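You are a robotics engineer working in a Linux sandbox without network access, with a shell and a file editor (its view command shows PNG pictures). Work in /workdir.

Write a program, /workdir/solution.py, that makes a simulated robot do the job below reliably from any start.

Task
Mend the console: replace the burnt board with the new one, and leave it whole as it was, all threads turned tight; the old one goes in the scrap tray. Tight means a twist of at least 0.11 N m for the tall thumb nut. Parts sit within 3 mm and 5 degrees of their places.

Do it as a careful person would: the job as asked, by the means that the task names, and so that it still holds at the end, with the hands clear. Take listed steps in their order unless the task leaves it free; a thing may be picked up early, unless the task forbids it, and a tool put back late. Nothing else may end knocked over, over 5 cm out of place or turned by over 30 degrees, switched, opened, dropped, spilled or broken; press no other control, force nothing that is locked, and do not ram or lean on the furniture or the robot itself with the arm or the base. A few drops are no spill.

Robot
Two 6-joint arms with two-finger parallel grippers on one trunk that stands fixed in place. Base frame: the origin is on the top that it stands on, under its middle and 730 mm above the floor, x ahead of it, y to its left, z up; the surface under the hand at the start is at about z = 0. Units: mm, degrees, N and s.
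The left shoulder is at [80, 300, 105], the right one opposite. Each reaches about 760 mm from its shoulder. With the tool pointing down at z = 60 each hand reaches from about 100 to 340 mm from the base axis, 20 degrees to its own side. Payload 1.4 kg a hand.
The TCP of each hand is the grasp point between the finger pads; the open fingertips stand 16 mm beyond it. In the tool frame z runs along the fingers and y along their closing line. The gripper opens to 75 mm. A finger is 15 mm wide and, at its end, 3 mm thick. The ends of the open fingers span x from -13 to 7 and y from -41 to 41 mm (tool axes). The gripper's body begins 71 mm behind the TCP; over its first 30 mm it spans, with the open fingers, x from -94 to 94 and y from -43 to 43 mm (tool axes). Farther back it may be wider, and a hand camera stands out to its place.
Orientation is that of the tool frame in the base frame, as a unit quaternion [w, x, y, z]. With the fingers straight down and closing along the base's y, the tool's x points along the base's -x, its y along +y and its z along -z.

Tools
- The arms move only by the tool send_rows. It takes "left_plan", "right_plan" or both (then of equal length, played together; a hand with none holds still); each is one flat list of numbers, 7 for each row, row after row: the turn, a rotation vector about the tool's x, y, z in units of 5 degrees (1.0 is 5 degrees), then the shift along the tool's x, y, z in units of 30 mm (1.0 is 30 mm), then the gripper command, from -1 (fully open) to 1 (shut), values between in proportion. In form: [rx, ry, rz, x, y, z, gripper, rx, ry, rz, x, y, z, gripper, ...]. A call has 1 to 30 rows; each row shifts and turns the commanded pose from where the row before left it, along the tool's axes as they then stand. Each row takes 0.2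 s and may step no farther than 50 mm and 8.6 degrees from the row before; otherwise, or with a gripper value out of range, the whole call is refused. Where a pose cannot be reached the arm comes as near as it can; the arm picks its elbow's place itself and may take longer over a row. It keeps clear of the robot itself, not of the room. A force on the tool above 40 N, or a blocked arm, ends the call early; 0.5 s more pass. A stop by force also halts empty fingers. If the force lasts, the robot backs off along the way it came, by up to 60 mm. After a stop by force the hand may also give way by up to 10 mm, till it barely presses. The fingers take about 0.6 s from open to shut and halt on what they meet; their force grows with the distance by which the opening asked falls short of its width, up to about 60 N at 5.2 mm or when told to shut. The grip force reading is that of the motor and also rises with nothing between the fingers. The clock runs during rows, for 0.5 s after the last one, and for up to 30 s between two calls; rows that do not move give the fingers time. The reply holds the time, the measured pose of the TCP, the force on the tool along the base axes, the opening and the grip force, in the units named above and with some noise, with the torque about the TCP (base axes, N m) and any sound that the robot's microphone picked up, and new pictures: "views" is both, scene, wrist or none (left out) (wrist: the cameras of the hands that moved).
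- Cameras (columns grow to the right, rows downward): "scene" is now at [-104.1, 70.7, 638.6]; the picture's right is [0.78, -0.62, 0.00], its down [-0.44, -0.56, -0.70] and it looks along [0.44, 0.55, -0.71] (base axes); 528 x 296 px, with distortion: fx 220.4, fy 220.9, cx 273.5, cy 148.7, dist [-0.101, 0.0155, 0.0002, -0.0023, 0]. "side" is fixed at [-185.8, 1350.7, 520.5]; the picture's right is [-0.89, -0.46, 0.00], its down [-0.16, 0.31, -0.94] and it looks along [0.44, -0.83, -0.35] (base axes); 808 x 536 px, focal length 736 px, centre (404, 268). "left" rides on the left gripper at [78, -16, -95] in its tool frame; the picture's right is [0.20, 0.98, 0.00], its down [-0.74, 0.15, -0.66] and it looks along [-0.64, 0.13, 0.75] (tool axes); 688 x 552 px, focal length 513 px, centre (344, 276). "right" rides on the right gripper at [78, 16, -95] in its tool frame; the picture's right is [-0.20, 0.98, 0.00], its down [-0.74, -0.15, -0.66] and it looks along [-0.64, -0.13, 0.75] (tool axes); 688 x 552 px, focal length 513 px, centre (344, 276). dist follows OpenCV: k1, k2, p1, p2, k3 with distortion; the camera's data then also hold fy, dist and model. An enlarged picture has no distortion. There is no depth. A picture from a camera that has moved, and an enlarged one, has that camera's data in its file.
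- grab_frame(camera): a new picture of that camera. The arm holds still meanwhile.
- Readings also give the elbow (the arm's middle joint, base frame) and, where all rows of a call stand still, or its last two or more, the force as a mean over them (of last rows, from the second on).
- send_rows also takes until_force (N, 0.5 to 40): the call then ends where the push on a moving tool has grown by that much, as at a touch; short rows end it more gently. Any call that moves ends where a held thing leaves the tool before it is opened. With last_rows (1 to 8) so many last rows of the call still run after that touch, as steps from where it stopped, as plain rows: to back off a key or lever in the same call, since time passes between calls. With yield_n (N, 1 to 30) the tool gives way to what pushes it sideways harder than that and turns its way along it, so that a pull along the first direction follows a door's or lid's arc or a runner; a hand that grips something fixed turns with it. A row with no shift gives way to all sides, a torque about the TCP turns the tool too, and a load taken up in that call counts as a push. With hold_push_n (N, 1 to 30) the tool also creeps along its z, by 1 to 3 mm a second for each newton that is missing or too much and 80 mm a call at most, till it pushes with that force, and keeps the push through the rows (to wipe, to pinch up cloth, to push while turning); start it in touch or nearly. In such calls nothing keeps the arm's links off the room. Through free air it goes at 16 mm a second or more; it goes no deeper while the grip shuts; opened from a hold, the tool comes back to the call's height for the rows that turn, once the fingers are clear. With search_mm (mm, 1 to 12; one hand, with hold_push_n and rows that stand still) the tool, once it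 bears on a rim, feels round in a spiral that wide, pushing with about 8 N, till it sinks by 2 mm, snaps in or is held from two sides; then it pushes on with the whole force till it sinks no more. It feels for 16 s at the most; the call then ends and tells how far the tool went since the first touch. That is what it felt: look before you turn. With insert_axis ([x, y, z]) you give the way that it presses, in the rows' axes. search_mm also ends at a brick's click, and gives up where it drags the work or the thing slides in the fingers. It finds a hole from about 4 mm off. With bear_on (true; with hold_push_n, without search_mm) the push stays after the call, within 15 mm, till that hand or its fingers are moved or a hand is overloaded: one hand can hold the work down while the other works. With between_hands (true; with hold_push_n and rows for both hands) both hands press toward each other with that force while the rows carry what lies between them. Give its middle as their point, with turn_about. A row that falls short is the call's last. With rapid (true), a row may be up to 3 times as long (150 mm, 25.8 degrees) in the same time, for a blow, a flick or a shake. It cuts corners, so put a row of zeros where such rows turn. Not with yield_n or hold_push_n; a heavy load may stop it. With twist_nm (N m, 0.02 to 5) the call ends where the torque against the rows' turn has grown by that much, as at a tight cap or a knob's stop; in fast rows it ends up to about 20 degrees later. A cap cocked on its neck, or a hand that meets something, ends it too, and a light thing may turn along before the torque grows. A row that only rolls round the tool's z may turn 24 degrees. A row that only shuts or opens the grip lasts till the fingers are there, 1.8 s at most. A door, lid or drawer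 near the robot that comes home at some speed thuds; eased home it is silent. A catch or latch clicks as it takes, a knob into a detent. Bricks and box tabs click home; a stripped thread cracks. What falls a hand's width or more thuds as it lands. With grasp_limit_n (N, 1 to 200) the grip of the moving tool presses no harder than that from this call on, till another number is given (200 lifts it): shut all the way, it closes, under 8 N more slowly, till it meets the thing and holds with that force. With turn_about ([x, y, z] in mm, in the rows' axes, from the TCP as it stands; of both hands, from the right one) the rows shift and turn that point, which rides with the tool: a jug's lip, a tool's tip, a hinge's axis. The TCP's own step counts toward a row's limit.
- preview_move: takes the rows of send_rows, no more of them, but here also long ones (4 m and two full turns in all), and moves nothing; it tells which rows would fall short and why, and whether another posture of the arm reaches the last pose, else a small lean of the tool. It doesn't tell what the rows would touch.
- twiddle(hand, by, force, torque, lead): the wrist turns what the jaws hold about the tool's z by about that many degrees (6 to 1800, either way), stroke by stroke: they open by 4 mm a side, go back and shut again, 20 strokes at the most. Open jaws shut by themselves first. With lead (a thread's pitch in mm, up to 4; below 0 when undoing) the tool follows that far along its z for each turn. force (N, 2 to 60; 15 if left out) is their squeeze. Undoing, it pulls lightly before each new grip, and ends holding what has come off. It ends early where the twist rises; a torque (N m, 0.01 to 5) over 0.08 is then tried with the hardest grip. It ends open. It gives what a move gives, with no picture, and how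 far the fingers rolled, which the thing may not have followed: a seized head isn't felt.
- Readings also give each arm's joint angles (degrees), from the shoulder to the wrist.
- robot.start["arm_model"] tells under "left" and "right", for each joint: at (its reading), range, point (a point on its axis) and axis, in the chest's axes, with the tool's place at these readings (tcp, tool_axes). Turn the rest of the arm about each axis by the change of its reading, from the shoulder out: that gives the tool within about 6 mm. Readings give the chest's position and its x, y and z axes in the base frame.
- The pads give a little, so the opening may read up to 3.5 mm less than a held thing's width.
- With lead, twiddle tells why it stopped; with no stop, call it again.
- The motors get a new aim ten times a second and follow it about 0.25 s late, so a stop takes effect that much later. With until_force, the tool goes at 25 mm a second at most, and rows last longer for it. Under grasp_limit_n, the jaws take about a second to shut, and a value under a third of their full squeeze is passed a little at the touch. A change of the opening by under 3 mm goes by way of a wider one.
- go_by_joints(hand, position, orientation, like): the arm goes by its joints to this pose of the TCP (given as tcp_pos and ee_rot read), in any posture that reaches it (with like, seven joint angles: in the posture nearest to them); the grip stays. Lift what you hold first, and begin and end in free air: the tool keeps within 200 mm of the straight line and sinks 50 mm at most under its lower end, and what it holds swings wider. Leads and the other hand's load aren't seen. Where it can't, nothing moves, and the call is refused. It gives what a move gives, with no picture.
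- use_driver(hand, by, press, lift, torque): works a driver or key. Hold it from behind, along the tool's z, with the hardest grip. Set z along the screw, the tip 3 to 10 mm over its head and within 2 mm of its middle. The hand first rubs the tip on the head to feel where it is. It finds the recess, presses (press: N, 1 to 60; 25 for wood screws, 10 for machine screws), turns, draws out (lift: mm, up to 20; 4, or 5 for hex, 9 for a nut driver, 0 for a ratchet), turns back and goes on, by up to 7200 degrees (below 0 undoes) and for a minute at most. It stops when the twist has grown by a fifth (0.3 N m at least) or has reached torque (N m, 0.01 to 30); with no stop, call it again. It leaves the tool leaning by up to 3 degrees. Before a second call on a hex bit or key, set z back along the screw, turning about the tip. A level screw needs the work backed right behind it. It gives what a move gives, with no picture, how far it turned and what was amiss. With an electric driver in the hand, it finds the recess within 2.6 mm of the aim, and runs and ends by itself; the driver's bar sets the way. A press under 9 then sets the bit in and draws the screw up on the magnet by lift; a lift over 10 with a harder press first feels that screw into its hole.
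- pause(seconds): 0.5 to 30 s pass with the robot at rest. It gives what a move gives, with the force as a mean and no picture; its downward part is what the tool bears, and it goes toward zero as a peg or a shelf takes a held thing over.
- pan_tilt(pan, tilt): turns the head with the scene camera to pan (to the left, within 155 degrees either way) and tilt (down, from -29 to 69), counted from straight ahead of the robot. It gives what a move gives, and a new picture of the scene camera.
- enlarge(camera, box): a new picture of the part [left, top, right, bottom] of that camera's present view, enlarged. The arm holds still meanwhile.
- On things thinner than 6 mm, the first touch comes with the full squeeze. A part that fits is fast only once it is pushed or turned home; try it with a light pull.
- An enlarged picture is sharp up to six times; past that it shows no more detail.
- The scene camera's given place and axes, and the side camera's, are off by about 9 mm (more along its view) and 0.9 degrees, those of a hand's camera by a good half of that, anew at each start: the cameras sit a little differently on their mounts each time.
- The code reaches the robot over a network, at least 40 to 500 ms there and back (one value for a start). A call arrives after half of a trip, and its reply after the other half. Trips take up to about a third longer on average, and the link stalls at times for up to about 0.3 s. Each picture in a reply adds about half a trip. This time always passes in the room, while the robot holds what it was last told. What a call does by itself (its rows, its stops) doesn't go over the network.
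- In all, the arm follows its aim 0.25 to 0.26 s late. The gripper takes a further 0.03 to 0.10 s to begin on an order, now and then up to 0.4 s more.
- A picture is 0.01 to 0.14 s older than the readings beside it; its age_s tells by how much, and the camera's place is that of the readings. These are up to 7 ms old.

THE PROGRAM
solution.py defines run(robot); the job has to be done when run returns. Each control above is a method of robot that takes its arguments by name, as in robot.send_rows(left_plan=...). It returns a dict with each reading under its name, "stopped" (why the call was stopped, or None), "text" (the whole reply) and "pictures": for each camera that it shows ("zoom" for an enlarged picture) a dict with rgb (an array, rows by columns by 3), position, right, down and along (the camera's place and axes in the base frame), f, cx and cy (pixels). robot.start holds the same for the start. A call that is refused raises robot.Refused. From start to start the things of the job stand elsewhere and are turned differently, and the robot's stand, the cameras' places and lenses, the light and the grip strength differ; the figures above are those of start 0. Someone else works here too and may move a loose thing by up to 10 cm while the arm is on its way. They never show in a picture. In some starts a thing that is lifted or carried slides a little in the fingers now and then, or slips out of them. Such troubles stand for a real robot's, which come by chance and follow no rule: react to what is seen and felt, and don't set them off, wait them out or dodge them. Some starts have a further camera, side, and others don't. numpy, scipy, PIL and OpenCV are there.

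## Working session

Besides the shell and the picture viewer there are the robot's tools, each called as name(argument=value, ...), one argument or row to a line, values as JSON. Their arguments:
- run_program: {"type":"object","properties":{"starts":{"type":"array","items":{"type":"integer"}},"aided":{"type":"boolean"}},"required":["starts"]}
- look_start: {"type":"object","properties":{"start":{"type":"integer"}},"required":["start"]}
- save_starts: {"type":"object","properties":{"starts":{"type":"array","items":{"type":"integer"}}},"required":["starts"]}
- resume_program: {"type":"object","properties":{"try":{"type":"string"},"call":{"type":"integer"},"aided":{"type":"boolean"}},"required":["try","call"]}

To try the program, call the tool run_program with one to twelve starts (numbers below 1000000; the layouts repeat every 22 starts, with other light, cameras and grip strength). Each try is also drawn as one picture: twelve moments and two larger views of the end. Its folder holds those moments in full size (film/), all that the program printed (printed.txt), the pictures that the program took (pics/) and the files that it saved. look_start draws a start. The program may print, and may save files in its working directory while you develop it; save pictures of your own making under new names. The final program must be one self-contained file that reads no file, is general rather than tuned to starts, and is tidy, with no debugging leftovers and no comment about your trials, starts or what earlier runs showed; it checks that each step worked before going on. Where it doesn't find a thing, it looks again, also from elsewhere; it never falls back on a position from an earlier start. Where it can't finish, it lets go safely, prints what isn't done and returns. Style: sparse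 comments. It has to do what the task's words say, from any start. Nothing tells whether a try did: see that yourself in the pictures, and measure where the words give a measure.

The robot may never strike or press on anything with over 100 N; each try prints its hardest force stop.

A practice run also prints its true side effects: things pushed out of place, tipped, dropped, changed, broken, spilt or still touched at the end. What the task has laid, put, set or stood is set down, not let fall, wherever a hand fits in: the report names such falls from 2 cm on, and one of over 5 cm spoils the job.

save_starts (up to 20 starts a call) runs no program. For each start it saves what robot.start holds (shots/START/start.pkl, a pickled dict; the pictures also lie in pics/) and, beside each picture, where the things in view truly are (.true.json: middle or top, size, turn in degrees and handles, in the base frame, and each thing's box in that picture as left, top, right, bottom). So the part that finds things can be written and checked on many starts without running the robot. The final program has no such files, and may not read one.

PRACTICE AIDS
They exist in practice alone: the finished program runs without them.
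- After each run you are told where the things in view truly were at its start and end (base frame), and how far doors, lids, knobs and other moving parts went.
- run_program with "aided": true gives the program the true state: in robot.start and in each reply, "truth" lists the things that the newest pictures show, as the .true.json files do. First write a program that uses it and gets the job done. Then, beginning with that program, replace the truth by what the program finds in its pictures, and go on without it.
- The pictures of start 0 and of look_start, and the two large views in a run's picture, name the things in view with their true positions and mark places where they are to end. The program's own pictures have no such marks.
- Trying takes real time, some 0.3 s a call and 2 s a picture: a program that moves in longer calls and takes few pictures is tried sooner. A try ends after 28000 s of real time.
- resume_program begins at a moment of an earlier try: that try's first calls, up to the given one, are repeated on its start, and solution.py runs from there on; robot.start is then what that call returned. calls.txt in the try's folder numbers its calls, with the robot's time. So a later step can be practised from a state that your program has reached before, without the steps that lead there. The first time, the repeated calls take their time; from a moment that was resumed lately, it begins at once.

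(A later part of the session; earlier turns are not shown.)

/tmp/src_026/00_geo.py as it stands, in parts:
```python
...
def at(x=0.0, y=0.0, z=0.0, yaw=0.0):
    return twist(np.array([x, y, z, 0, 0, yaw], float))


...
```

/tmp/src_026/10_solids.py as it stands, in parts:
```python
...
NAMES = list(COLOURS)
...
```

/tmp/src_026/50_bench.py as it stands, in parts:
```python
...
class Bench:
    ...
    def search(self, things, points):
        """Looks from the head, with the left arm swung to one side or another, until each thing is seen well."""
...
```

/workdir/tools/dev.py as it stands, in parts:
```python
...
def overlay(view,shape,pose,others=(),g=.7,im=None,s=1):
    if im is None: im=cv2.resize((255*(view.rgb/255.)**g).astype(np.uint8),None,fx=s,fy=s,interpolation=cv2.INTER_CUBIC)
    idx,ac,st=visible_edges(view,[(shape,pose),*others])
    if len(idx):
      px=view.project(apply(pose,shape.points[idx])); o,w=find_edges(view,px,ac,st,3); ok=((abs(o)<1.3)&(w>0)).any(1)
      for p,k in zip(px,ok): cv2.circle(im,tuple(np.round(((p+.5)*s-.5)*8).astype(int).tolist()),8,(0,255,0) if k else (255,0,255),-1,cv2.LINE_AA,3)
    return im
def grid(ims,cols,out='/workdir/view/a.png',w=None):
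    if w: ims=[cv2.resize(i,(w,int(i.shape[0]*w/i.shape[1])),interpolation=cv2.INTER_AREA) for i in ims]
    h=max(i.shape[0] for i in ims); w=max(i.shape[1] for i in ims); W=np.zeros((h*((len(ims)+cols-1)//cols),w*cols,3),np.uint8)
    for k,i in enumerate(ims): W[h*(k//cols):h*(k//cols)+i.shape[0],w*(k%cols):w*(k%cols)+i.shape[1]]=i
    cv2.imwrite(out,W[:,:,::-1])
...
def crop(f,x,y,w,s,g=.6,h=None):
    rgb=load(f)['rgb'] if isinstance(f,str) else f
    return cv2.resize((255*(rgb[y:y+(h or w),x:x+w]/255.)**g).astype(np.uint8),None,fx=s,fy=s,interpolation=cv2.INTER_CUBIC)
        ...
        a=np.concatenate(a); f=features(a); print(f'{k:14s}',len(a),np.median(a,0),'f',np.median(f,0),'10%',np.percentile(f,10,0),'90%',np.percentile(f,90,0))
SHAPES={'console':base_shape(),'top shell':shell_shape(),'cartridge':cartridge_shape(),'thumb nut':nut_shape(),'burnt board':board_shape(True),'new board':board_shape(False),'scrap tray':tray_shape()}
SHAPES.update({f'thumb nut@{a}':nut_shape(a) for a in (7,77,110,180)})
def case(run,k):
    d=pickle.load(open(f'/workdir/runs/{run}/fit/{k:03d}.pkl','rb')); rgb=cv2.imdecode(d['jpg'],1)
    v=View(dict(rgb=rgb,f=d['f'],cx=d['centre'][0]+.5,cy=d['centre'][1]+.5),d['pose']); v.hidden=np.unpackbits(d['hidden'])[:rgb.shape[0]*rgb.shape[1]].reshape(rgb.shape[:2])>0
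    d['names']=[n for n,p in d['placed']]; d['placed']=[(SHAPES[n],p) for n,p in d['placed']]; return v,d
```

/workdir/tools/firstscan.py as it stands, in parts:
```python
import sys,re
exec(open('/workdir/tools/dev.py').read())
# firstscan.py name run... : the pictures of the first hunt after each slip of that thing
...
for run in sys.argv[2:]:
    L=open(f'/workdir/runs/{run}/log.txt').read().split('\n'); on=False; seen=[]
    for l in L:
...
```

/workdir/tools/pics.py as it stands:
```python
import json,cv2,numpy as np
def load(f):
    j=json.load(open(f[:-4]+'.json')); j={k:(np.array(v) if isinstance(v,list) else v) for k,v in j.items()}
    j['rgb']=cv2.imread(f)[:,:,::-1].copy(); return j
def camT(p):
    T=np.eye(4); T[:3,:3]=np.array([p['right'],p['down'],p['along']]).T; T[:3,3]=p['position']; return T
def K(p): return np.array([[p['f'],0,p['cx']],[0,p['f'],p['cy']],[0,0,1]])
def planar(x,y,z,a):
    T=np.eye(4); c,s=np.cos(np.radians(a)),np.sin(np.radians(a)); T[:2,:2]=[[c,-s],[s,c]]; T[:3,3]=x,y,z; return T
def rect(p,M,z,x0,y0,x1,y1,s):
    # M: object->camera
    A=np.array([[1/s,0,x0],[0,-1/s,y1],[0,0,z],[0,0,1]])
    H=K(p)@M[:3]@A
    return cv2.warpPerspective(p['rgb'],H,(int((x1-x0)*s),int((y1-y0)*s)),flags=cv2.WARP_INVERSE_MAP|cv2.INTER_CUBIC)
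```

View /workdir/view/b.png

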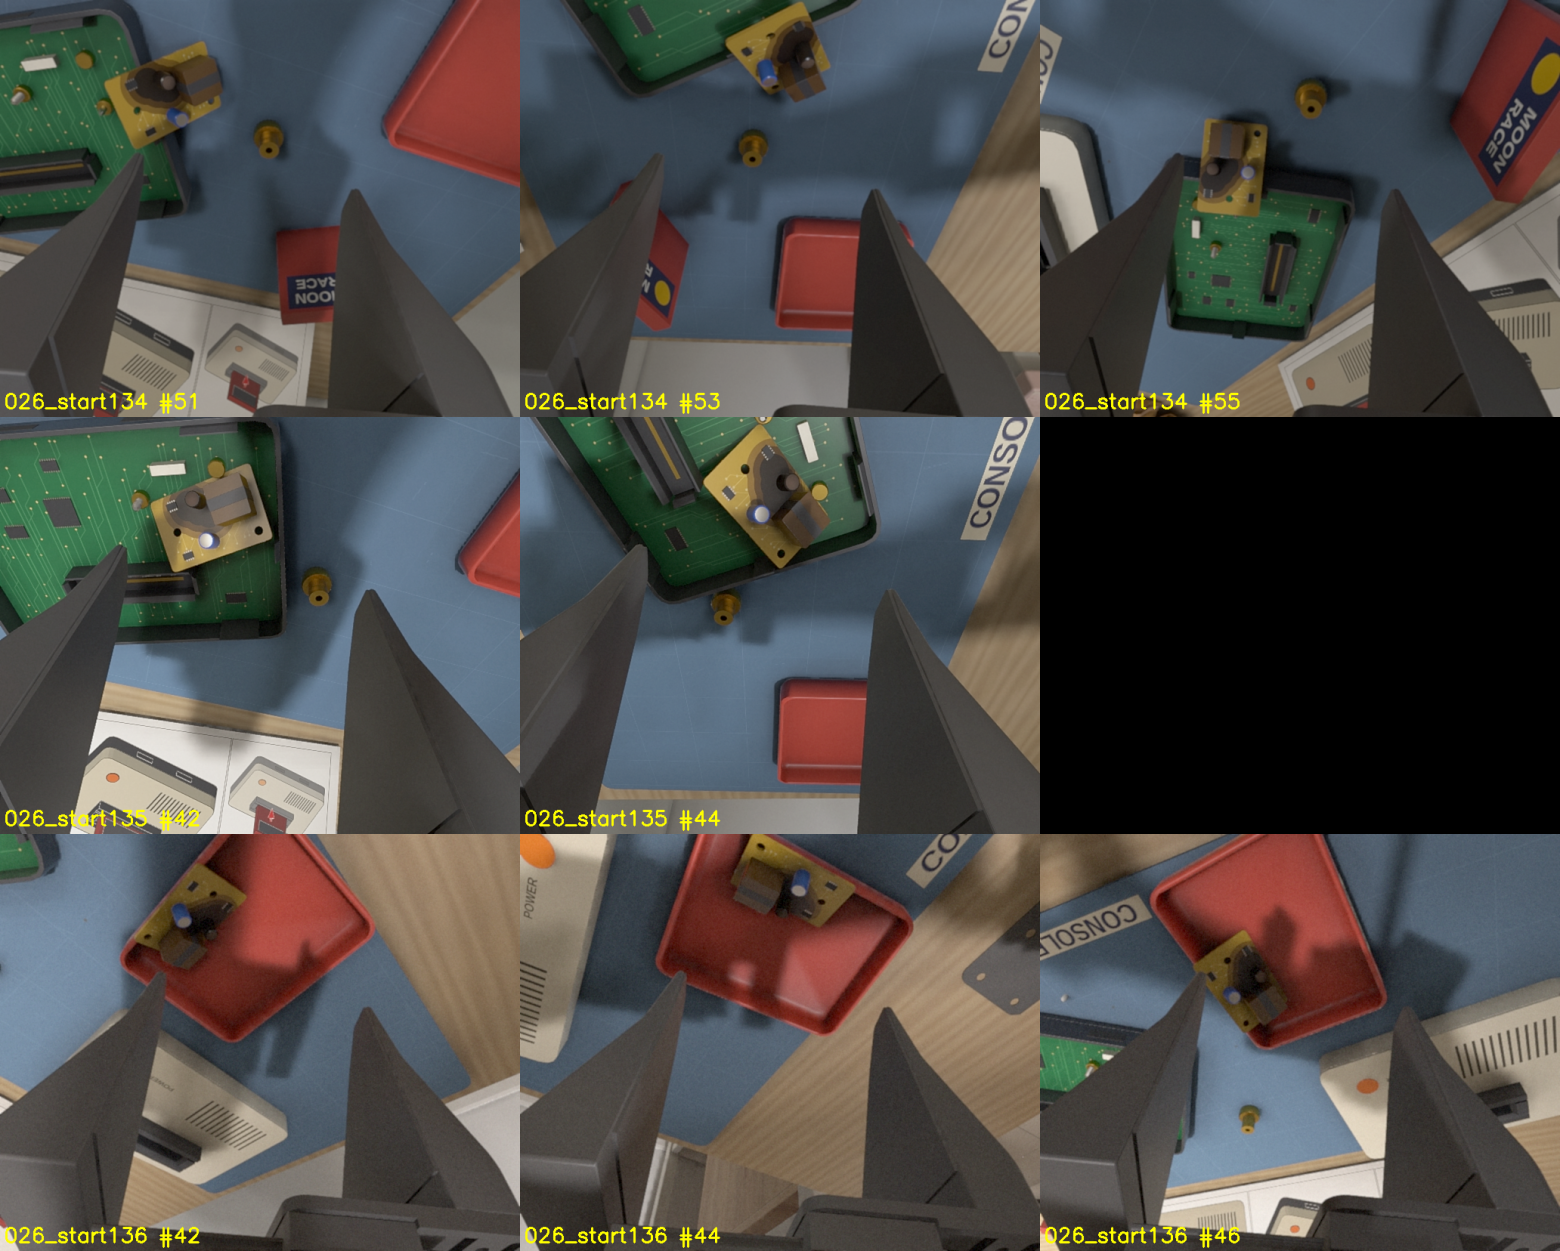

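View /workdir/view/a.png

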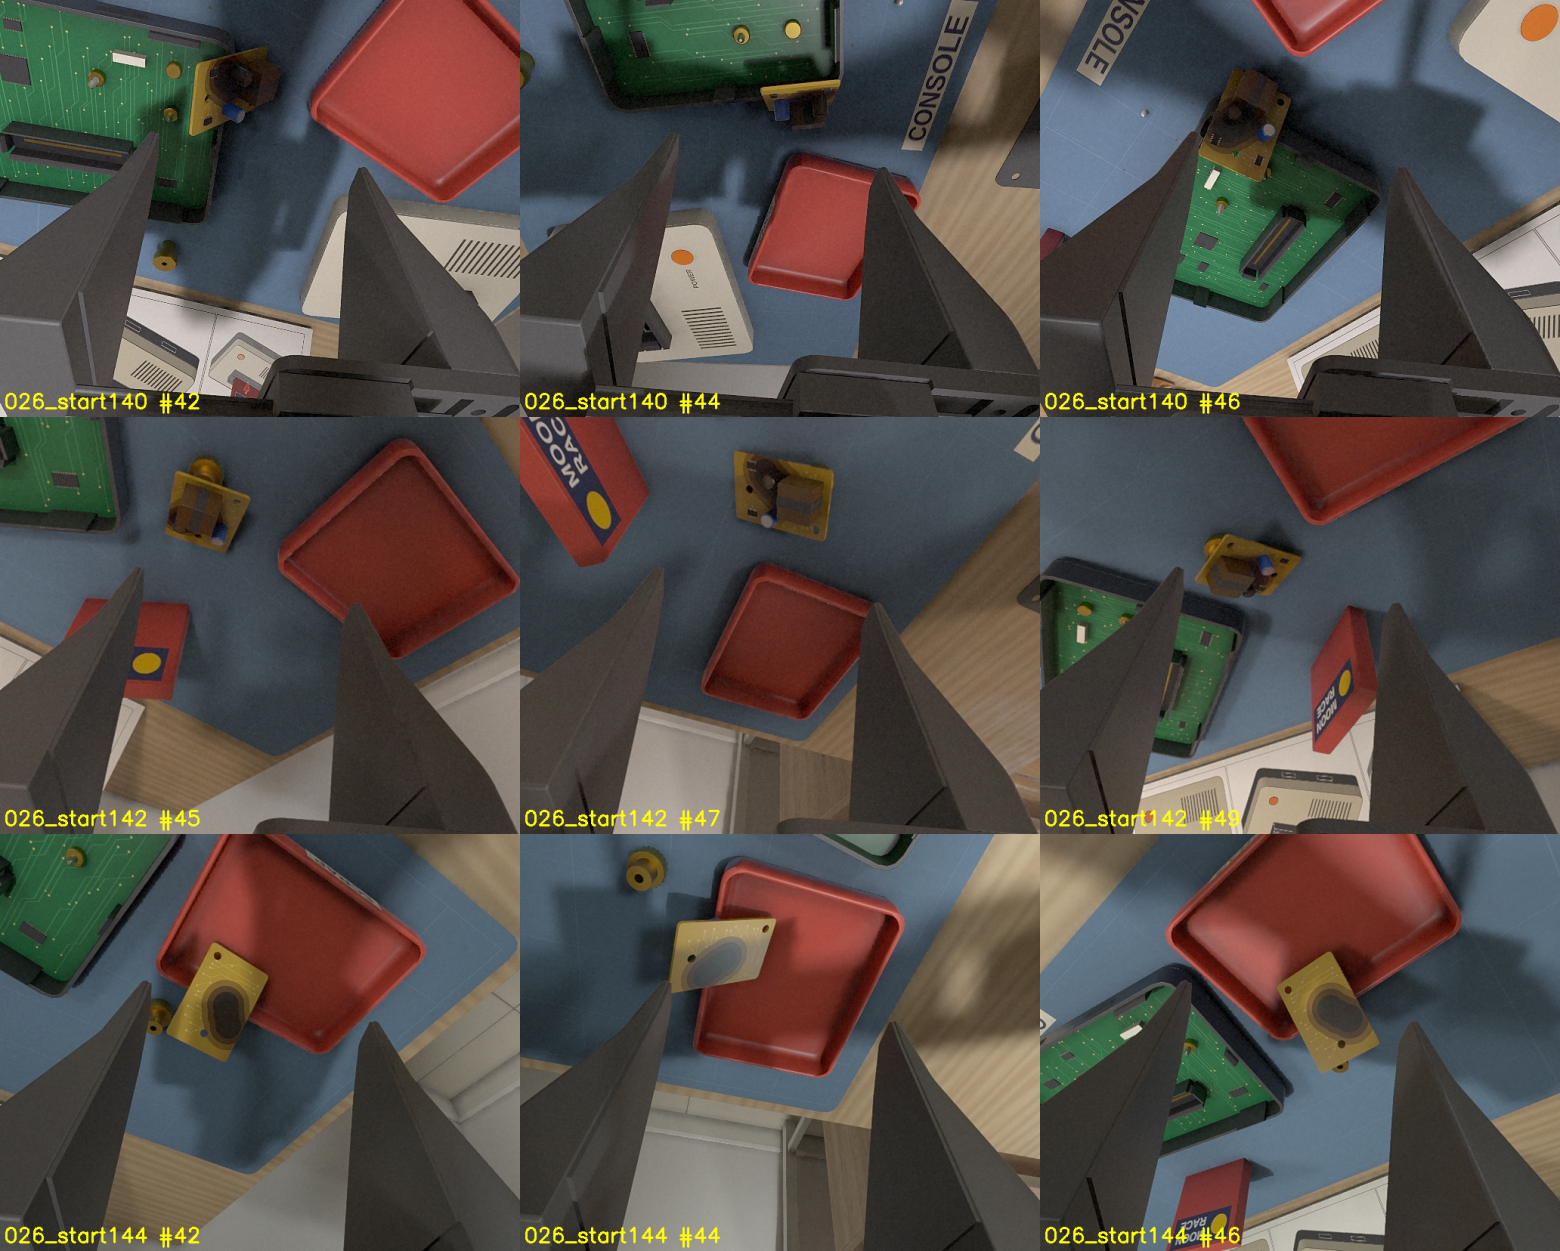

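```bash
cd /workdir; for k in 137 138 139 141 145; do echo "== $k"; grep -E "INJECTED|SCAN|TROUBLE|STEP|> (stand|bring|put|recover|search)" runs/026_start$k/log.txt | awk '/STEP 3/{f=1} f' | grep -v board | head -40 | cut -c1-100; done
```

```text
== 137
 129.7 c80 STEP 3 undo the thumb nut
 357.8 c181  > put_aside left
 357.8 c181 INJECTED drop thumb nut 7 8
 362.1 c183 TROUBLE the thumb nut has slipped from the fingers ['unscrew', 'put_aside', 'set_down', 
 362.1 c183  > recover left thumb nut
 368.7 c187   SCAN thumb nut True 0.0 [280.9 316.3   6.8  73.9]
 368.7 c187 STEP 3 undo the thumb nut
 390.0 c200  > put_aside left
 487.4 c269  > put_aside right
 512.7 c285  > put_aside right
 574.1 c324 STEP 6 turn the thumb nut tight
 574.1 c324  > stand_up thumb nut
 580.0 c328   SCAN thumb nut True 77.0 [283.6 401.8   3.2  67.6]
 597.0 c337 TROUBLE the thumb nut has toppled ['_run_module_as_main', '_run_code', '<module>', 'fast
 597.0 c337  > put_aside left
 614.9 c350 STEP 6 turn the thumb nut tight
 614.9 c350  > stand_up thumb nut
 627.5 c359  > put_aside left
 627.5 c366 INJECTED drop thumb nut 8 21
 636.6 c368 TROUBLE the thumb nut has slipped from the fingers ['stand_up', 'put_aside', 'set_down',
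 636.6 c368  > recover left thumb nut
 643.4 c372   SCAN thumb nut False 0 [277.  282.1   6.   63.7]
 651.0 c374   SCAN thumb nut False 0 [277.  282.1   6.   63.7]
 661.0 c376   SCAN thumb nut False 0 [277.  282.1   6.   63.7]
 661.0 c376  > search  
 682.8 c385   SCAN thumb nut False 0 [258.9 307.3   6.   63.9]
 690.3 c387   SCAN thumb nut False 0 [258.9 307.3   6.   63.9]
 699.7 c389   SCAN thumb nut False 0 [258.9 307.3   6.   63.9]
 699.7 c389  > search  
 718.9 c398   SCAN thumb nut False 0 [218.1 473.7   6.   57.7]
 727.1 c400   SCAN thumb nut False 0 [218.1 473.7   6.   57.7]
 737.7 c402   SCAN thumb nut False 0 [218.1 473.7   6.   57.7]
 737.7 c402 TROUBLE the hand does not find the thumb nut ['_run_code', '<module>', 'regroup', 'recov
 737.7 c402  > recover left thumb nut
 748.9 c406   SCAN thumb nut False 0 [218.1 473.7   6.   57.7]
 756.7 c408   SCAN thumb nut False 0 [218.1 473.7   6.   57.7]
 765.9 c410   SCAN thumb nut False 0 [218.1 473.7   6.   57.7]
 765.9 c410  > search  
 784.4 c418   SCAN thumb nut False 0 [319.8 260.8   5.9  66.2]
 791.0 c420   SCAN thumb nut False 0 [319.8 260.8   5.9  66.2]
== 138
 130.0 c77 STEP 3 undo the thumb nut
 363.0 c177  > put_aside left
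 363.0 c177 INJECTED drop thumb nut 13 13
 368.7 c179 TROUBLE the thumb nut has slipped from the fingers ['unscrew', 'put_aside', 'set_down', 
 368.7 c179  > recover left thumb nut
 375.8 c183   SCAN thumb nut True 180.0 [197.2 104.1   8.6  24.7]
 375.8 c183 STEP 3 undo the thumb nut
 393.3 c193  > put_aside left
 564.6 c293  > put_aside right
 657.9 c341 STEP 6 turn the thumb nut tight
 657.9 c341  > stand_up thumb nut
 672.4 c350  > put_aside left
 672.4 c350 INJECTED drop thumb nut 15 20
 683.0 c352 TROUBLE the thumb nut has slipped from the fingers ['stand_up', 'put_aside', 'set_down',
 683.0 c352  > recover left thumb nut
 689.4 c356   SCAN thumb nut True 180.0 [236.8 -29.1  30.2 -23. ]
 695.6 c357 STEP 6 turn the thumb nut tight
 695.6 c357  > stand_up thumb nut
 708.7 c366  > put_aside left
 731.3 c378   SCAN thumb nut True 180.0 [ 266.3 -104.5   11.8   31.5]
 796.1 c423  > put_aside left
 815.7 c434   SCAN thumb nut True 180.0 [ 296.8 -104.9   12.8   33.4]
 835.9 c445  > put_aside left
 855.8 c457   SCAN thumb nut True 180.0 [ 298.6 -103.2   12.7 -151.2]
 874.1 c467  > put_aside left
 891.6 c478   SCAN thumb nut True 180.0 [ 267.6 -105.8   13.3   26.5]
 912.3 c490  > put_aside left
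 935.0 c504   SCAN thumb nut True 180.0 [ 266.2 -107.3   12.4    4.5]
 958.5 c516  > put_aside left
 993.1 c541  > recover left thumb nut
1001.0 c545   SCAN thumb nut True 77.0 [412.  434.5   6.9 101. ]
1005.8 c547   SCAN thumb nut True 77.0 [411.9 431.6   4.5  99.8]
1005.8 c547 TROUBLE the thumb nut does not stay upright ['_run_module_as_main', '_run_code', '<modul
1010.9 c548 STEP 6 turn the thumb nut tight
1010.9 c548  > stand_up thumb nut
1029.9 c559  > put_aside left
1055.5 c574   SCAN thumb nut True 0.0 [392.3 452.7   8.  107. ]
1383.0 c715 STEP 7 put the top shell on
1403.1 c728 INJECTED drop top shell 7 17
1407.8 c730 TROUBLE the top shell has slipped from the fingers ['close_shell', 'find', '<genexpr>', 
== 139
 138.1 c76 STEP 3 undo the thumb nut
 386.0 c184  > put_aside left
 386.0 c184 INJECTED drop thumb nut 7 11
 390.7 c186 TROUBLE the thumb nut has slipped from the fingers ['unscrew', 'put_aside', 'set_down', 
 390.7 c186  > recover left thumb nut
 398.6 c190   SCAN thumb nut False 0 [277.1 322.5   6.   86.4]
 405.9 c192   SCAN thumb nut False 0 [277.1 322.5   6.   86.4]
 416.9 c194   SCAN thumb nut False 0 [277.1 322.5   6.   86.4]
 416.9 c194  > search  
 454.9 c211   SCAN thumb nut False 0 [290.4 307.    6.   93.6]
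 463.5 c213   SCAN thumb nut False 0 [290.4 307.    6.   93.6]
 474.2 c215   SCAN thumb nut False 0 [290.4 307.    6.   93.6]
 474.2 c215  > search  
 510.3 c232   SCAN thumb nut False 0 [287.8 304.5   6.   96.7]
 517.4 c234   SCAN thumb nut False 0 [287.8 304.5   6.   96.7]
 527.6 c236   SCAN thumb nut False 0 [287.8 304.5   6.   96.7]
 527.6 c236 TROUBLE the hand does not find the thumb nut ['_run_code', '<module>', 'regroup', 'recov
 527.6 c236  > recover left thumb nut
 539.7 c240   SCAN thumb nut False 0 [287.8 304.5   6.   96.7]
 548.1 c242   SCAN thumb nut False 0 [287.8 304.5   6.   96.7]
 558.7 c244   SCAN thumb nut False 0 [287.8 304.5   6.   96.7]
 558.7 c244  > search  
 594.6 c261   SCAN thumb nut False 0 [287.8 304.4   6.  106.1]
 602.1 c263   SCAN thumb nut False 0 [287.8 304.4   6.  106.1]
 611.8 c265   SCAN thumb nut False 0 [287.8 304.4   6.  106.1]
 611.8 c265  > search  
 648.5 c282   SCAN thumb nut False 0 [289.7 306.3   6.  115. ]
 658.1 c284   SCAN thumb nut False 0 [289.7 306.3   6.  115. ]
 668.5 c286   SCAN thumb nut False 0 [289.7 306.3   6.  115. ]
 668.5 c286 TROUBLE the hand does not find the thumb nut ['_run_code', '<module>', 'regroup', 'recov
 668.5 c286  > recover left thumb nut
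 680.6 c290   SCAN thumb nut False 0 [289.7 306.3   6.  115. ]
 689.7 c292   SCAN thumb nut False 0 [289.7 306.3   6.  115. ]
 701.1 c294   SCAN thumb nut False 0 [289.7 306.3   6.  115. ]
 701.1 c294  > search  
 740.5 c311   SCAN thumb nut False 0 [294.2 308.7   6.  107.8]
 747.8 c313   SCAN thumb nut False 0 [294.2 308.7   6.  107.8]
 758.1 c315   SCAN thumb nut False 0 [294.2 308.7   6.  107.8]
 758.1 c315  > search  
 796.7 c332   SCAN thumb nut False 0 [290.5 307.3   6.  113.9]
== 141
 130.6 c76 STEP 3 undo the thumb nut
 355.2 c178  > put_aside left
 355.2 c178 INJECTED drop thumb nut 7 8
 359.9 c180 TROUBLE the thumb nut has slipped from the fingers ['unscrew', 'put_aside', 'set_down', 
 359.9 c180  > recover left thumb nut
 368.1 c184   SCAN thumb nut False 0 [285.6 314.5   6.  108.6]
 376.2 c186   SCAN thumb nut False 0 [285.6 314.5   6.  108.6]
 386.6 c188   SCAN thumb nut False 0 [285.6 314.5   6.  108.6]
 386.6 c188  > search  
 408.4 c196   SCAN thumb nut False 0 [304.5 326.2   6.   98.8]
 415.6 c198   SCAN thumb nut False 0 [304.5 326.2   6.   98.8]
 425.0 c200   SCAN thumb nut False 0 [304.5 326.2   6.   98.8]
 425.0 c200  > search  
 445.2 c208   SCAN thumb nut False 0 [304.  325.1   6.   86.6]
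 453.1 c210   SCAN thumb nut False 0 [304.  325.1   6.   86.6]
 463.2 c212   SCAN thumb nut False 0 [304.  325.1   6.   86.6]
 463.2 c212 TROUBLE the hand does not find the thumb nut ['_run_code', '<module>', 'regroup', 'recov
 463.2 c212  > recover left thumb nut
 473.7 c216   SCAN thumb nut False 0 [304.  325.1   6.   86.6]
 481.6 c218   SCAN thumb nut False 0 [304.  325.1   6.   86.6]
 491.8 c220   SCAN thumb nut False 0 [304.  325.1   6.   86.6]
 491.8 c220  > search  
 511.9 c228   SCAN thumb nut False 0 [305.5 322.9   6.   86.5]
 519.0 c230   SCAN thumb nut False 0 [305.5 322.9   6.   86.5]
 530.1 c232   SCAN thumb nut False 0 [305.5 322.9   6.   86.5]
 530.1 c232  > search  
 551.8 c240   SCAN thumb nut False 0 [304.6 325.9   6.   78.2]
 558.8 c242   SCAN thumb nut False 0 [304.6 325.9   6.   78.2]
 568.0 c244   SCAN thumb nut False 0 [304.6 325.9   6.   78.2]
 568.0 c244 TROUBLE the hand does not find the thumb nut ['_run_code', '<module>', 'regroup', 'recov
 568.0 c244  > recover left thumb nut
 577.8 c248   SCAN thumb nut False 0 [304.6 325.9   6.   78.2]
 585.2 c250   SCAN thumb nut False 0 [304.6 325.9   6.   78.2]
 594.9 c252   SCAN thumb nut False 0 [304.6 325.9   6.   78.2]
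 594.9 c252  > search  
 617.6 c262   SCAN thumb nut False 0 [303.8 325.2   6.   86.6]
 624.4 c264   SCAN thumb nut False 0 [303.8 325.2   6.   86.6]
 634.1 c266   SCAN thumb nut False 0 [303.8 325.2   6.   86.6]
 634.1 c266  > search  
 658.3 c276   SCAN thumb nut False 0 [304.1 324.3   6.   85.7]
== 145
 124.5 c76 STEP 3 undo the thumb nut
 348.6 c180  > put_aside left
 348.6 c180 INJECTED drop thumb nut 7 9
 353.0 c182 TROUBLE the thumb nut has slipped from the fingers ['unscrew', 'put_aside', 'set_down', 
 353.0 c182  > recover left thumb nut
 360.7 c186   SCAN thumb nut False 0 [300.8 299.1   6.  100.4]
 368.3 c188   SCAN thumb nut True 77.0 [330.9 314.9   7.5 170.3]
 368.3 c188 STEP 3 undo the thumb nut
 389.5 c200  > put_aside left
 528.5 c295 STEP 6 turn the thumb nut tight
 528.5 c295  > stand_up thumb nut
 543.9 c303  > put_aside left
 568.9 c327   SCAN thumb nut False 0 [301.4 317.4   8.5 -88.1]
 576.1 c329   SCAN thumb nut False 0 [301.4 317.4   8.5 -88.1]
 586.0 c331   SCAN thumb nut True 77.0 [296.5 314.8   4.3 -88.2]
 608.6 c343  > put_aside left
 628.4 c360   SCAN thumb nut False 0 [302.3 315.    8.4 -88.7]
 635.8 c362   SCAN thumb nut True 77.0 [300.1 314.2   7.8 -88. ]
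 650.8 c370  > put_aside left
 670.9 c386   SCAN thumb nut False 0 [301.4 316.    8.5 -89.5]
 679.1 c388   SCAN thumb nut False 0 [301.4 316.    8.5 -89.5]
 689.9 c390   SCAN thumb nut True 77.0 [295.8 313.    3.7 -89.6]
 709.4 c398  > put_aside left
 728.2 c414   SCAN thumb nut False 0 [301.3 314.9   8.4 -90. ]
 735.9 c416   SCAN thumb nut False 0 [301.3 314.9   8.4 -90. ]
 746.3 c418   SCAN thumb nut True 77.0 [296.6 312.8   3.6 -89.7]
 766.7 c426  > put_aside left
 786.3 c442   SCAN thumb nut False 0 [301.9 315.4   8.1 -89.9]
 794.0 c444   SCAN thumb nut False 0 [301.9 315.4   8.1 -89.9]
 803.5 c446   SCAN thumb nut True 77.0 [297.2 312.8   4.1 -90.7]
 822.0 c456  > put_aside left
 842.8 c470   SCAN thumb nut True 0.0 [296.6 293.3   8.1 -74.3]
 842.8 c470 TROUBLE the thumb nut does not stay upright ['_run_module_as_main', '_run_code', '<modul
 842.8 c470 STEP 6 turn the thumb nut tight
 842.8 c470  > stand_up thumb nut
 856.8 c479 INJECTED drop thumb nut 5 22
 861.1 c481 TROUBLE the thumb nut has slipped from the fingers ['insert', 'find', '<genexpr>', 'sigh
 861.1 c481  > recover left thumb nut
 865.9 c485   SCAN thumb nut True 0.0 [294.7 288.1   8.    8.8]
 865.9 c485 STEP 6 turn the thumb nut tight
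```

```bash
cd /workdir; cat > tools/at.py <<'E'
import sys,re
exec(open('/workdir/tools/dev.py').read())
# at.py cols width run:call ... : the hand's picture of that call
ims=[]
for a in sys.argv[3:]:
    run,c=a.split(':'); run=run.replace('_','_start') if 'start' not in run else run
    ks=[int(m.group(1)) for l in open(f'/workdir/runs/{run}/log.txt') for m in [re.search(rf' c{c} +fit#(\d+) ',l)] if m]
    v,d=case(run,ks[-1]); im=(255*(v.rgb/255.)**.7).astype(np.uint8).copy()
    if d['found'] is not None: im=overlay(v,d['placed'][0][0],d['found'],im=im)
    cv2.putText(im,f'{a} #{ks[-1]}',(5,540),0,.9,(255,255,0),2); ims.append(im)
grid(ims,int(sys.argv[1]),w=int(sys.argv[2]))
E
export OMP_NUM_THREADS=1; python3 tools/at.py 3 560 026_137:372 026_137:374 026_139:190 026_139:192 026_141:184 026_141:186 026_138:378 026_145:327 026_145:329
```

```text
(no output)
```

View /workdir/view/a.png

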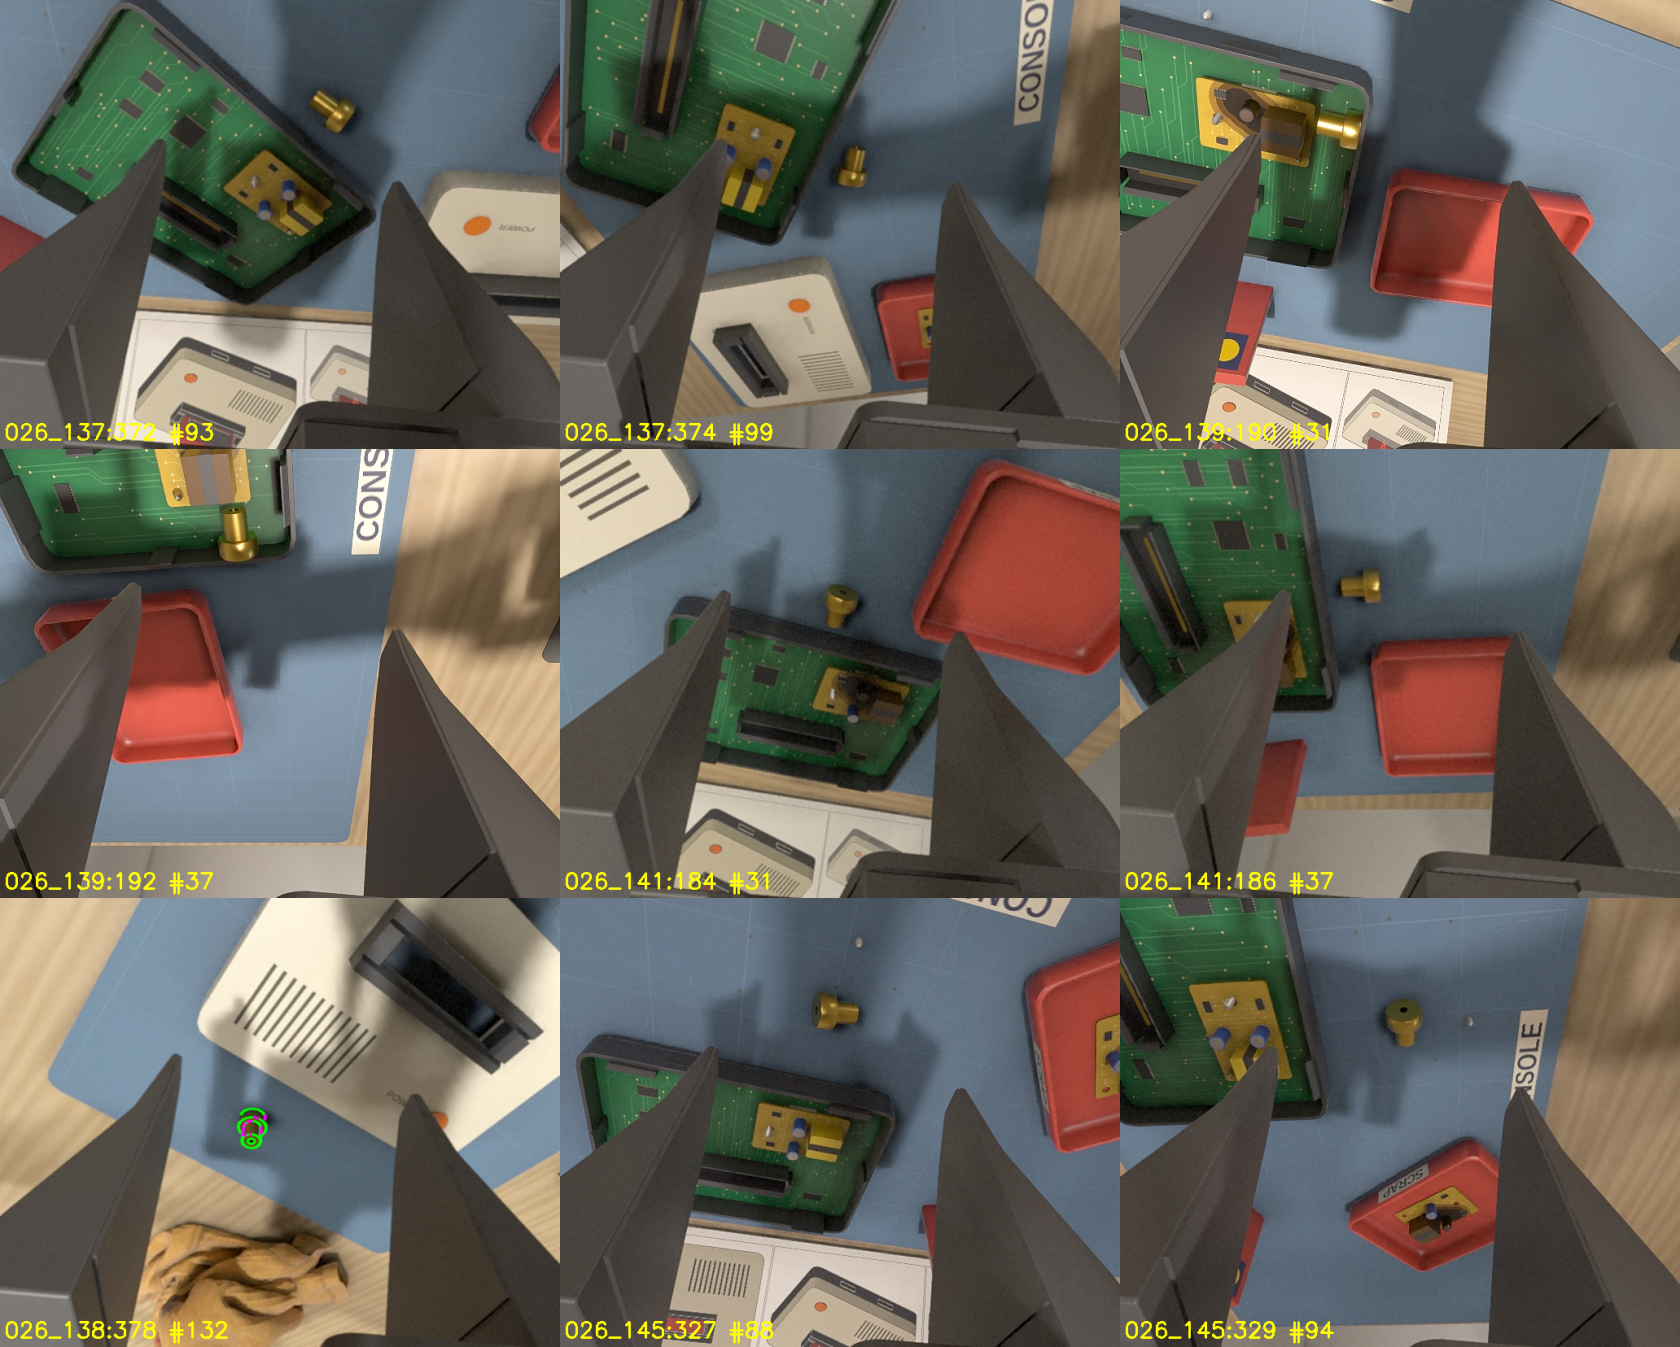

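```bash
cd /workdir; for f in runs/02[235]_start*/log.txt; do if grep -q slipped $f; then echo "== $f"; grep -B7 -m3 slipped $f | grep -E "mv|TROUBLE|grip" | cut -c1-150; fi; done 2>/dev/null | head -90
```

```text
== runs/023_start110/log.txt
 388.6 c235     mv go 4 [286.5 208.4  36.7  63.5  -0.2  -0.1] err [ 1.2 -0.7 -0.6  0.1 -0.2  0.1] F [-0.5  1.3  0.7] M -0.01 gap 38.1
 389.7 c236     mv settle 1 [284.9 209.9  37.8  63.3  -0.4   0.1] err [-0.4  0.8  0.5 -0.1 -0.4 -0. ] F [ 1.9 -0.9  0.2] M 0.01 gap 38.1
 391.5 c237    grip (0, 30) 17.9 [283.8 210.   37.6  63.2  -0.1   0.1]
 392.5 c238     mv go 2 [283.6 210.1  45.5  63.2   0.    0. ] err [-0.2  0.1 -0.1  0.   0.2  0. ] F [ 0.  -0.5 -2.3] M 0.03 gap 17.9
 393.4 c239     mv go 1 [282.  210.4  48.8  63.2   0.3  -0. ] err [-1.8  0.4 -0.8  0.1  0.5  0. ] F [ 1.  -0.3 -2.3] M 0.02 gap 17.9
 396.5 c241 TROUBLE the thumb nut has slipped from the fingers ['fasten', 'insert', 'find', '<genexpr>', 'sighted', 'travel', 'go', 'play']
== runs/023_start112/log.txt
 307.1 c171    grip (0, 30) 17.9 [ 376.8  236.3   51.4 -113.5   -0.1   -0. ]
 313.5 c172     mv stroke 28 [378.6 233.9  53.3  88.1  -0.9   0. ] err [ 1.9 -1.3 -0.6 -0.1 -1.  -2.6] F [ 1.7 -0.6  0.9] M 0.01 gap 17.9
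 315.4 c173     mv push 3 [378.9 233.6  58.7  89.4  -0.6  -0. ] err [ 0.3 -0.3 -1.6  0.1  0.2  1.3] F [-0.4 -0.3 -1.9] M 0.03 gap 17.9
 317.2 c174     mv push 3 [378.2 233.2  63.6  89.2  -0.6  -0. ] err [-0.7 -0.4 -2.1 -0.  -0.  -0.2] F [-0.3 -0.2 -1.9] M 0.04 gap 17.9
 320.7 c176 TROUBLE the thumb nut has slipped from the fingers ['unscrew', 'put_aside', 'set_down', 'travel', 'go', 'play']
== runs/023_start117/log.txt
 485.1 c228     mv go 5 [256.4 359.1  36.2  87.2   0.2   0.1] err [-0.5  0.2 -0.2 -0.1  0.2  0.3] F [-0.3  0.3  1.8] M 0.0 gap 38.8
 487.2 c229    grip (0, 30) 19.0 [256.8 359.6  35.5  87.2   0.1   0.1]
 488.7 c230     mv go 3 [258.8 360.7  43.7  87.5  -0.3  -0.2] err [ 2.   1.1  0.2  0.2 -0.4  0.2] F [ 0.5 -0.4 -1.6] M 0.0 gap 19.0
 490.0 c231     mv go 1 [257.4 360.   47.7  87.2   0.2  -0. ] err [0.6 0.4 0.2 0.1 0.1 0. ] F [ 0.7 -0.3 -2. ] M 0.05 gap 19.0
 493.6 c233 TROUBLE the thumb nut has slipped from the fingers ['fasten', 'insert', 'find', '<genexpr>', 'sighted', 'travel', 'go', 'play']
== runs/025_start127/log.txt
 706.9 c374     mv go 5 [214.4  40.1  46.4 -28.1  -0.5   0.7] err [-0.4 -0.1  1.2 -0.3 -0.2 -0.2] F [-0.3  0.   1.7] M -0.02 gap 52.0
 708.4 c375    grip (0, 200) 31.5 [215.1  39.6  46.5 -27.8  -0.6   0.7]
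 710.2 c376     mv go 3 [214.5  40.6  54.5 -27.8  -0.5   0.7] err [-0.6  1.   0.   0.   0.1  0. ] F [-0.9  1.2 -1.9] M -0.01 gap 31.1
 711.3 c377     mv go 1 [214.9  40.3  57.7 -27.7  -0.3   0.6] err [-0.2  0.7 -0.8  0.1  0.2  0.1] F [-0.7  1.6 -2.4] M 0.03 gap 31.1
 716.0 c379 TROUBLE the top shell has slipped from the fingers ['close_shell', 'find', '<genexpr>', 'sighted', 'travel', 'go', 'play']
== runs/025_start131/log.txt
 764.6 c396     mv go 2 [308.7  32.3  55.4 -59.2  -0.    1. ] err [-0.2  0.5 -2.3  0.3  0.2  0.1] F [-0.1  0.8 -3.1] M 0.0 gap 31.3
 770.0 c397     mv go 23 [348.8 326.8 129.2  61.    0.4  -0.6] err [-2.3  1.6 -0.9  0.2  0.6 -0. ] F [2.4 0.2 0.1] M -0.01 gap 31.0
 774.0 c400 TROUBLE the top shell has slipped from the fingers ['<module>', 'close_shell', 'travel', 'go', 'play']
== runs/025_start133/log.txt
 507.9 c281     mv settle 1 [429.1 422.3  30.2  16.4   0.6   0.2] err [-2.5 -0.3 -1.9 -0.2  0.6  0.1] F [-0.6 -0.9 -1.8] M -0.04 gap 38.1
 509.8 c282    grip (0, 30) 17.9 [431.2 423.3  30.1  16.8   0.   -0. ]
 510.8 c283     mv go 2 [427.5 422.1  32.6  16.8   1.    0.3] err [-3.7 -1.2 -5.5 -0.4  1.  -0. ] F [ 0.2 -0.1 -2.7] M 0.01 gap 17.9
 512.3 c284     mv go 4 [427.4 422.1  40.1  16.8   1.1   0.4] err [-3.8 -1.2 -6.  -0.4  1.1 -0. ] F [ 0.7 -0.3 -1.1] M 0.0 gap 17.9
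 513.3 c285     mv go 1 [429.9 422.9  40.6  16.8   0.3   0.1] err [-1.3 -0.4 -1.5 -0.2  0.3 -0. ] F [ 0.9  1.4 -1.4] M -0.03 gap 17.9
 516.9 c287 TROUBLE the thumb nut has slipped from the fingers ['start_nut', 'insert', 'find', '<genexpr>', 'sighted', 'travel', 'go', 'play']
```

```bash
cd /workdir; grep -n -A60 "528.5 c295  > stand_up" runs/026_start145/log.txt | cut -c1-190 | head -75
```

```text
415: 528.5 c295  > stand_up thumb nut
416- 534.4 c296     mv go 16 [282.5 315.1  67.2  -9.    1.4   0.1] err [-5.3 -0.3  0.6 -0.1  1.4 -0.1] F [ 0.5 -0.3  0.7] M -0.02 gap 50.0
417- 534.4 c297   fit#76 thumb nut@77 0.57 [ 5.4  0.2  0.7 -0.  -0.   0.3]
418- 534.4 c297   see thumb nut [282.4 316.1   5.4 171.3] 5.4 bend [2.7 2.2]
419- 537.2 c298     mv go 4 [283.4 315.6  40.9  -8.4  -0.4   0.1] err [ 1.  -0.5 -0.4 -0.2 -0.4  0.3] F [-0.3 -0.2  1.8] M -0.02 gap 38.5
420- 537.2 c299   fit#77 thumb nut@77 0.63 [-3.2 -0.3 -1.1 -0.  -0.   0.5]
421- 537.2 c299   see thumb nut [285.7 315.9   4.2 171.8] 3.3 bend [2.7 2.2]
422- 539.5 c300     mv go 5 [286.7 316.1  24.   -8.2  -0.5   0. ] err [ 1.   0.2 -0.2 -0.  -0.5  0. ] F [0.  0.1 0.3] M -0.01 gap 38.5
423- 541.5 c301    grip (0, 30) 17.6 [286.6 316.5  22.2  -7.8  -0.1   0.1]
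424- 542.8 c302     mv go 3 [287.5 316.6  30.5  -7.8  -0.2   0.1] err [ 0.9  0.1  0.3 -0.  -0.1  0. ] F [-0.9 -1.2 -2.2] M 0.02 gap 17.6
425- 543.9 c303     mv go 1 [286.9 316.5  34.9  -7.8  -0.1   0.1] err [ 0.3  0.   0.7 -0.   0.  -0. ] F [-0.2 -0.8 -1.9] M 0.0 gap 17.6
426- 543.9 c303  > put_aside left
427- 543.9 c314  spot for thumb nut [300.  315.    6.  -87.8]
428- 551.1 c315     mv go 19 [301.5 315.8  48.3  91.8  -0.4  -0.6] err [ 1.5 -0.2  1.4  0.2 -0.4 -0.4] F [ 2.1 -0.1  0.8] M 0.0 gap 17.6
429- 551.1 c316   fit#78 thumb nut@77 0.61 [-0.4 -0.   2.5 -0.  -1.   0. ]
430- 551.1 c316   fit#79 thumb nut@77 0.58 [-0.3 -0.   9.1 -0.  -1.   0. ]
431- 551.1 c316   fit#80 thumb nut@77 0.59 [-0.3 -0.1 15.5 -0.  -1.   0.1]
432- 551.1 c316   fit#81 thumb nut@77 0.62 [-0.3 -0.  -0.6  0.  -1.   0.1]
433- 551.1 c316   HELD off [  3.6 -86.7   6.4   0.5  -0.8  15. ] inhand [-4.5 -0.   4.2  0.  33.6  0. ]
434- 553.9 c317     mv go 3 [298.8 314.2  33.4  92.4   0.3  -0.9] err [-1.2 -1.1 -0.9 -0.6  0.3  0.2] F [0.3 0.7 1.1] M -0.04 gap 17.6
435- 555.5 c318     mv touch 1 [300.5 315.8  29.7  92.2   0.4  -1.3] err [ 0.5  0.5 -0.7 -0.1  0.3  0.1] F [-0.3  0.6  0.9] M 0.02 gap 17.6
436- 557.0 c319     mv touch 1 [299.5 316.1  27.2  91.7  -0.   -1.7] err [-0.5  0.8 -0.2  0.3 -0.1 -0.4] F [ 1.9  1.3 -0. ] M 0.0 gap 17.6
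437- 558.5 c320     mv touch 1 [299.5 316.   25.2  92.1  -0.   -1.6] err [-0.5  0.7  0.8  0.2 -0.1 -0.1] F [-1.   0.9  3.2] M -0.03 gap 17.6
438- 559.9 c321     mv touch 1 [299.5 315.8  25.   92.2  -0.1  -1.7] err [-0.5  0.5  3.6  0.3 -0.2  0.1] F [-1.3  1.5  7.3] M 0.0 gap 17.6
439- 559.9 c321    touch 1.6772692838439553
440- 562.4 c323    grip (34.2,) 33.8 [299.6 316.6  25.8  92.2  -0.2  -1.7]
441- 564.0 c324     mv go 5 [300.1 316.7  60.3  92.3  -0.7  -1.8] err [ 0.5  0.1  0.5  0.  -0.5  0.1] F [ 0.  -0.9 -1.2] M 0.0 gap 33.8
442- 564.0 c325   fit#82 thumb nut@77 0.73 [-1.7  1.9  0.8  0.   0.  -0.4]
443- 564.0 c325   see thumb nut [301.4 317.4   8.5 -88.1] 2.6 bend [2.7 2.2]
444- 564.0 c325  > hunt left thumb nut
445- 568.9 c326     mv go 17 [270.  314.3 134.5   4.4   0.2   0.1] err [-1.5 -0.9 -0.5 -0.1  0.2  0.2] F [-1.4  0.6 -2.4] M 0.03 gap 74.9
446- 568.9 c327   fit#83 thumb nut NONE
447- 568.9 c327   fit#84 thumb nut NONE
448- 568.9 c327   fit#85 thumb nut@77 0.53 [ 3.3 -4.7 -1.3 -0.  -0.   1.5]
449- 568.9 c327   fit#86 thumb nut@77 NONE
450- 568.9 c327   fit#87 thumb nut@180 NONE
451- 568.9 c327   fit#88 thumb nut@180 NONE
452- 568.9 c327   SCAN thumb nut False 0 [301.4 317.4   8.5 -88.1]
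453- 576.1 c328     mv go 15 [299.8 286.7 137.6  76.2  -0.6  -0.3] err [ 1.5 -0.8  2.6  0.3 -0.7 -0.7] F [-0.3 -0.3 -1.7] M -0.03 gap 74.9
454- 576.1 c329   fit#89 thumb nut NONE
455- 576.1 c329   fit#90 thumb nut NONE
456- 576.1 c329   fit#91 thumb nut@77 0.52 [ 0.4 -2.2  1.4  0.  -0.  -0.2]
457- 576.1 c329   fit#92 thumb nut@77 NONE
458- 576.1 c329   fit#93 thumb nut@180 NONE
459- 576.1 c329   fit#94 thumb nut@180 NONE
460- 576.1 c329   SCAN thumb nut False 0 [301.4 317.4   8.5 -88.1]
461- 586.0 c330     mv go 27 [293.3 345.5 135.1 -68.5  -0.3   0.1] err [-0.8 -1.   0.1 -0.2 -0.3  0.3] F [-0.7  0.1 -2. ] M 0.02 gap 74.9
462- 586.0 c331   fit#95 thumb nut NONE
463- 586.0 c331   fit#96 thumb nut NONE
464- 586.0 c331   fit#97 thumb nut@77 0.70 [ 2.2 -5.1 -1.2  0.  -0.  -0. ]
465- 586.0 c331   fit#98 thumb nut@77 NONE
466- 586.0 c331   fit#99 thumb nut@180 NONE
467- 586.0 c331   fit#100 thumb nut@180 NONE
468- 586.0 c331   fit#101 thumb nut@77 0.70 [ 0.2  0.1 -0.5  0.  -0.  -0.1]
469- 586.0 c331   see thumb nut [296.5 314.8   4.3 -88.2] 0.3 bend [2.7 2.2]
470- 586.0 c331   SCAN thumb nut True 77.0 [296.5 314.8   4.3 -88.2]
471- 595.9 c332     mv go 29 [290.6 314.1  65.1  91.4   1.6   0.5] err [-5.9 -0.7 -1.2 -0.5  1.6 -0.4] F [0.1 0.  0.9] M 0.01 gap 50.0
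472- 595.9 c333   fit#102 thumb nut@77 0.68 [-2.3 -2.2  2.9  0.   0.   1.5]
473- 595.9 c333   see thumb nut [294.2 317.    7.2 -86.7] 3.5 bend [2.7 2.2]
474- 598.2 c334     mv go 3 [294.6 315.1  43.7  93.5  -0.2   0.1] err [ 0.4 -1.9  0.6 -0.1 -0.2  0.2] F [ 1.1 -0.3  1.2] M -0.04 gap 38.5
475- 599.3 c335     mv settle 1 [298.4 318.7  44.3  93.3  -0.9  -0.3] err [ 4.2  1.7  1.2  0.3 -0.9  0.1] F [-2.1 -1.3 -0.8] M 0.07 gap 38.5
```

```bash
cd /workdir; cat > tools/scans.py <<'E'
import re
def scans(runs,name):
    out=[]
    for run in runs:
        last=None
        for l in open(f'/workdir/runs/{run}/log.txt'):
            m=re.search(r' c(\d+) +fit#(\d+) ',l)
            if m: last=int(m.group(2))
            m=re.search(r' c(\d+) +SCAN (.*?) (True|False) (.*)',l)
            if m and m.group(2)==name: out.append((run,int(m.group(1)),last,m.group(3)=='True',m.group(4)))
    return out
E
cat > /tmp/t1.py <<'E'
exec(open('/workdir/tools/dev.py').read())
from scans import scans
runs=sorted(os.path.basename(r) for r in glob.glob('/workdir/runs/02[3-6]_start*'))
for n in ('thumb nut','burnt board','new board','top shell','cartridge'):
    S=scans(runs,n); print(n,len(S),{r[-3:]:sum(s[0]==r for s in S) for r in runs if any(s[0]==r for s in S)})
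ims=[]
for run,k,x,y in (('026_start137',93,370,95),('026_start137',99,320,165),('026_start139',31,230,120),('026_start139',37,250,65),('026_start141',31,305,150),('026_start141',37,255,125),('026_start145',88,300,100),('026_start145',94,305,115)):
    v,d=case(run,k); a=crop(v.rgb,x,y,80,4,.7); lk=v.likeness[NAMES.index('amber')].reshape(v.hidden.shape)
    ims+= [a,crop(np.dstack([lk*255]*3),x,y,80,4,1)]
grid(ims,4)
E
export OMP_NUM_THREADS=1; python3 /tmp/t1.py
```

```text
thumb nut 167 {'117': 4, '133': 3, '134': 1, '135': 1, '136': 1, '137': 44, '138': 10, '139': 45, '140': 1, '141': 35, '142': 1, '143': 2, '144': 1, '145': 18}
burnt board 152 {'134': 45, '135': 2, '136': 3, '137': 1, '138': 2, '140': 45, '141': 1, '142': 5, '143': 2, '144': 45, '145': 1}
new board 5 {'137': 1, '138': 1, '141': 1, '143': 1, '145': 1}
top shell 22 {'127': 1, '131': 1, '134': 4, '135': 1, '136': 1, '137': 1, '138': 2, '139': 1, '140': 1, '141': 1, '142': 1, '143': 2, '144': 1, '145': 4}
cartridge 4 {'133': 4}
```

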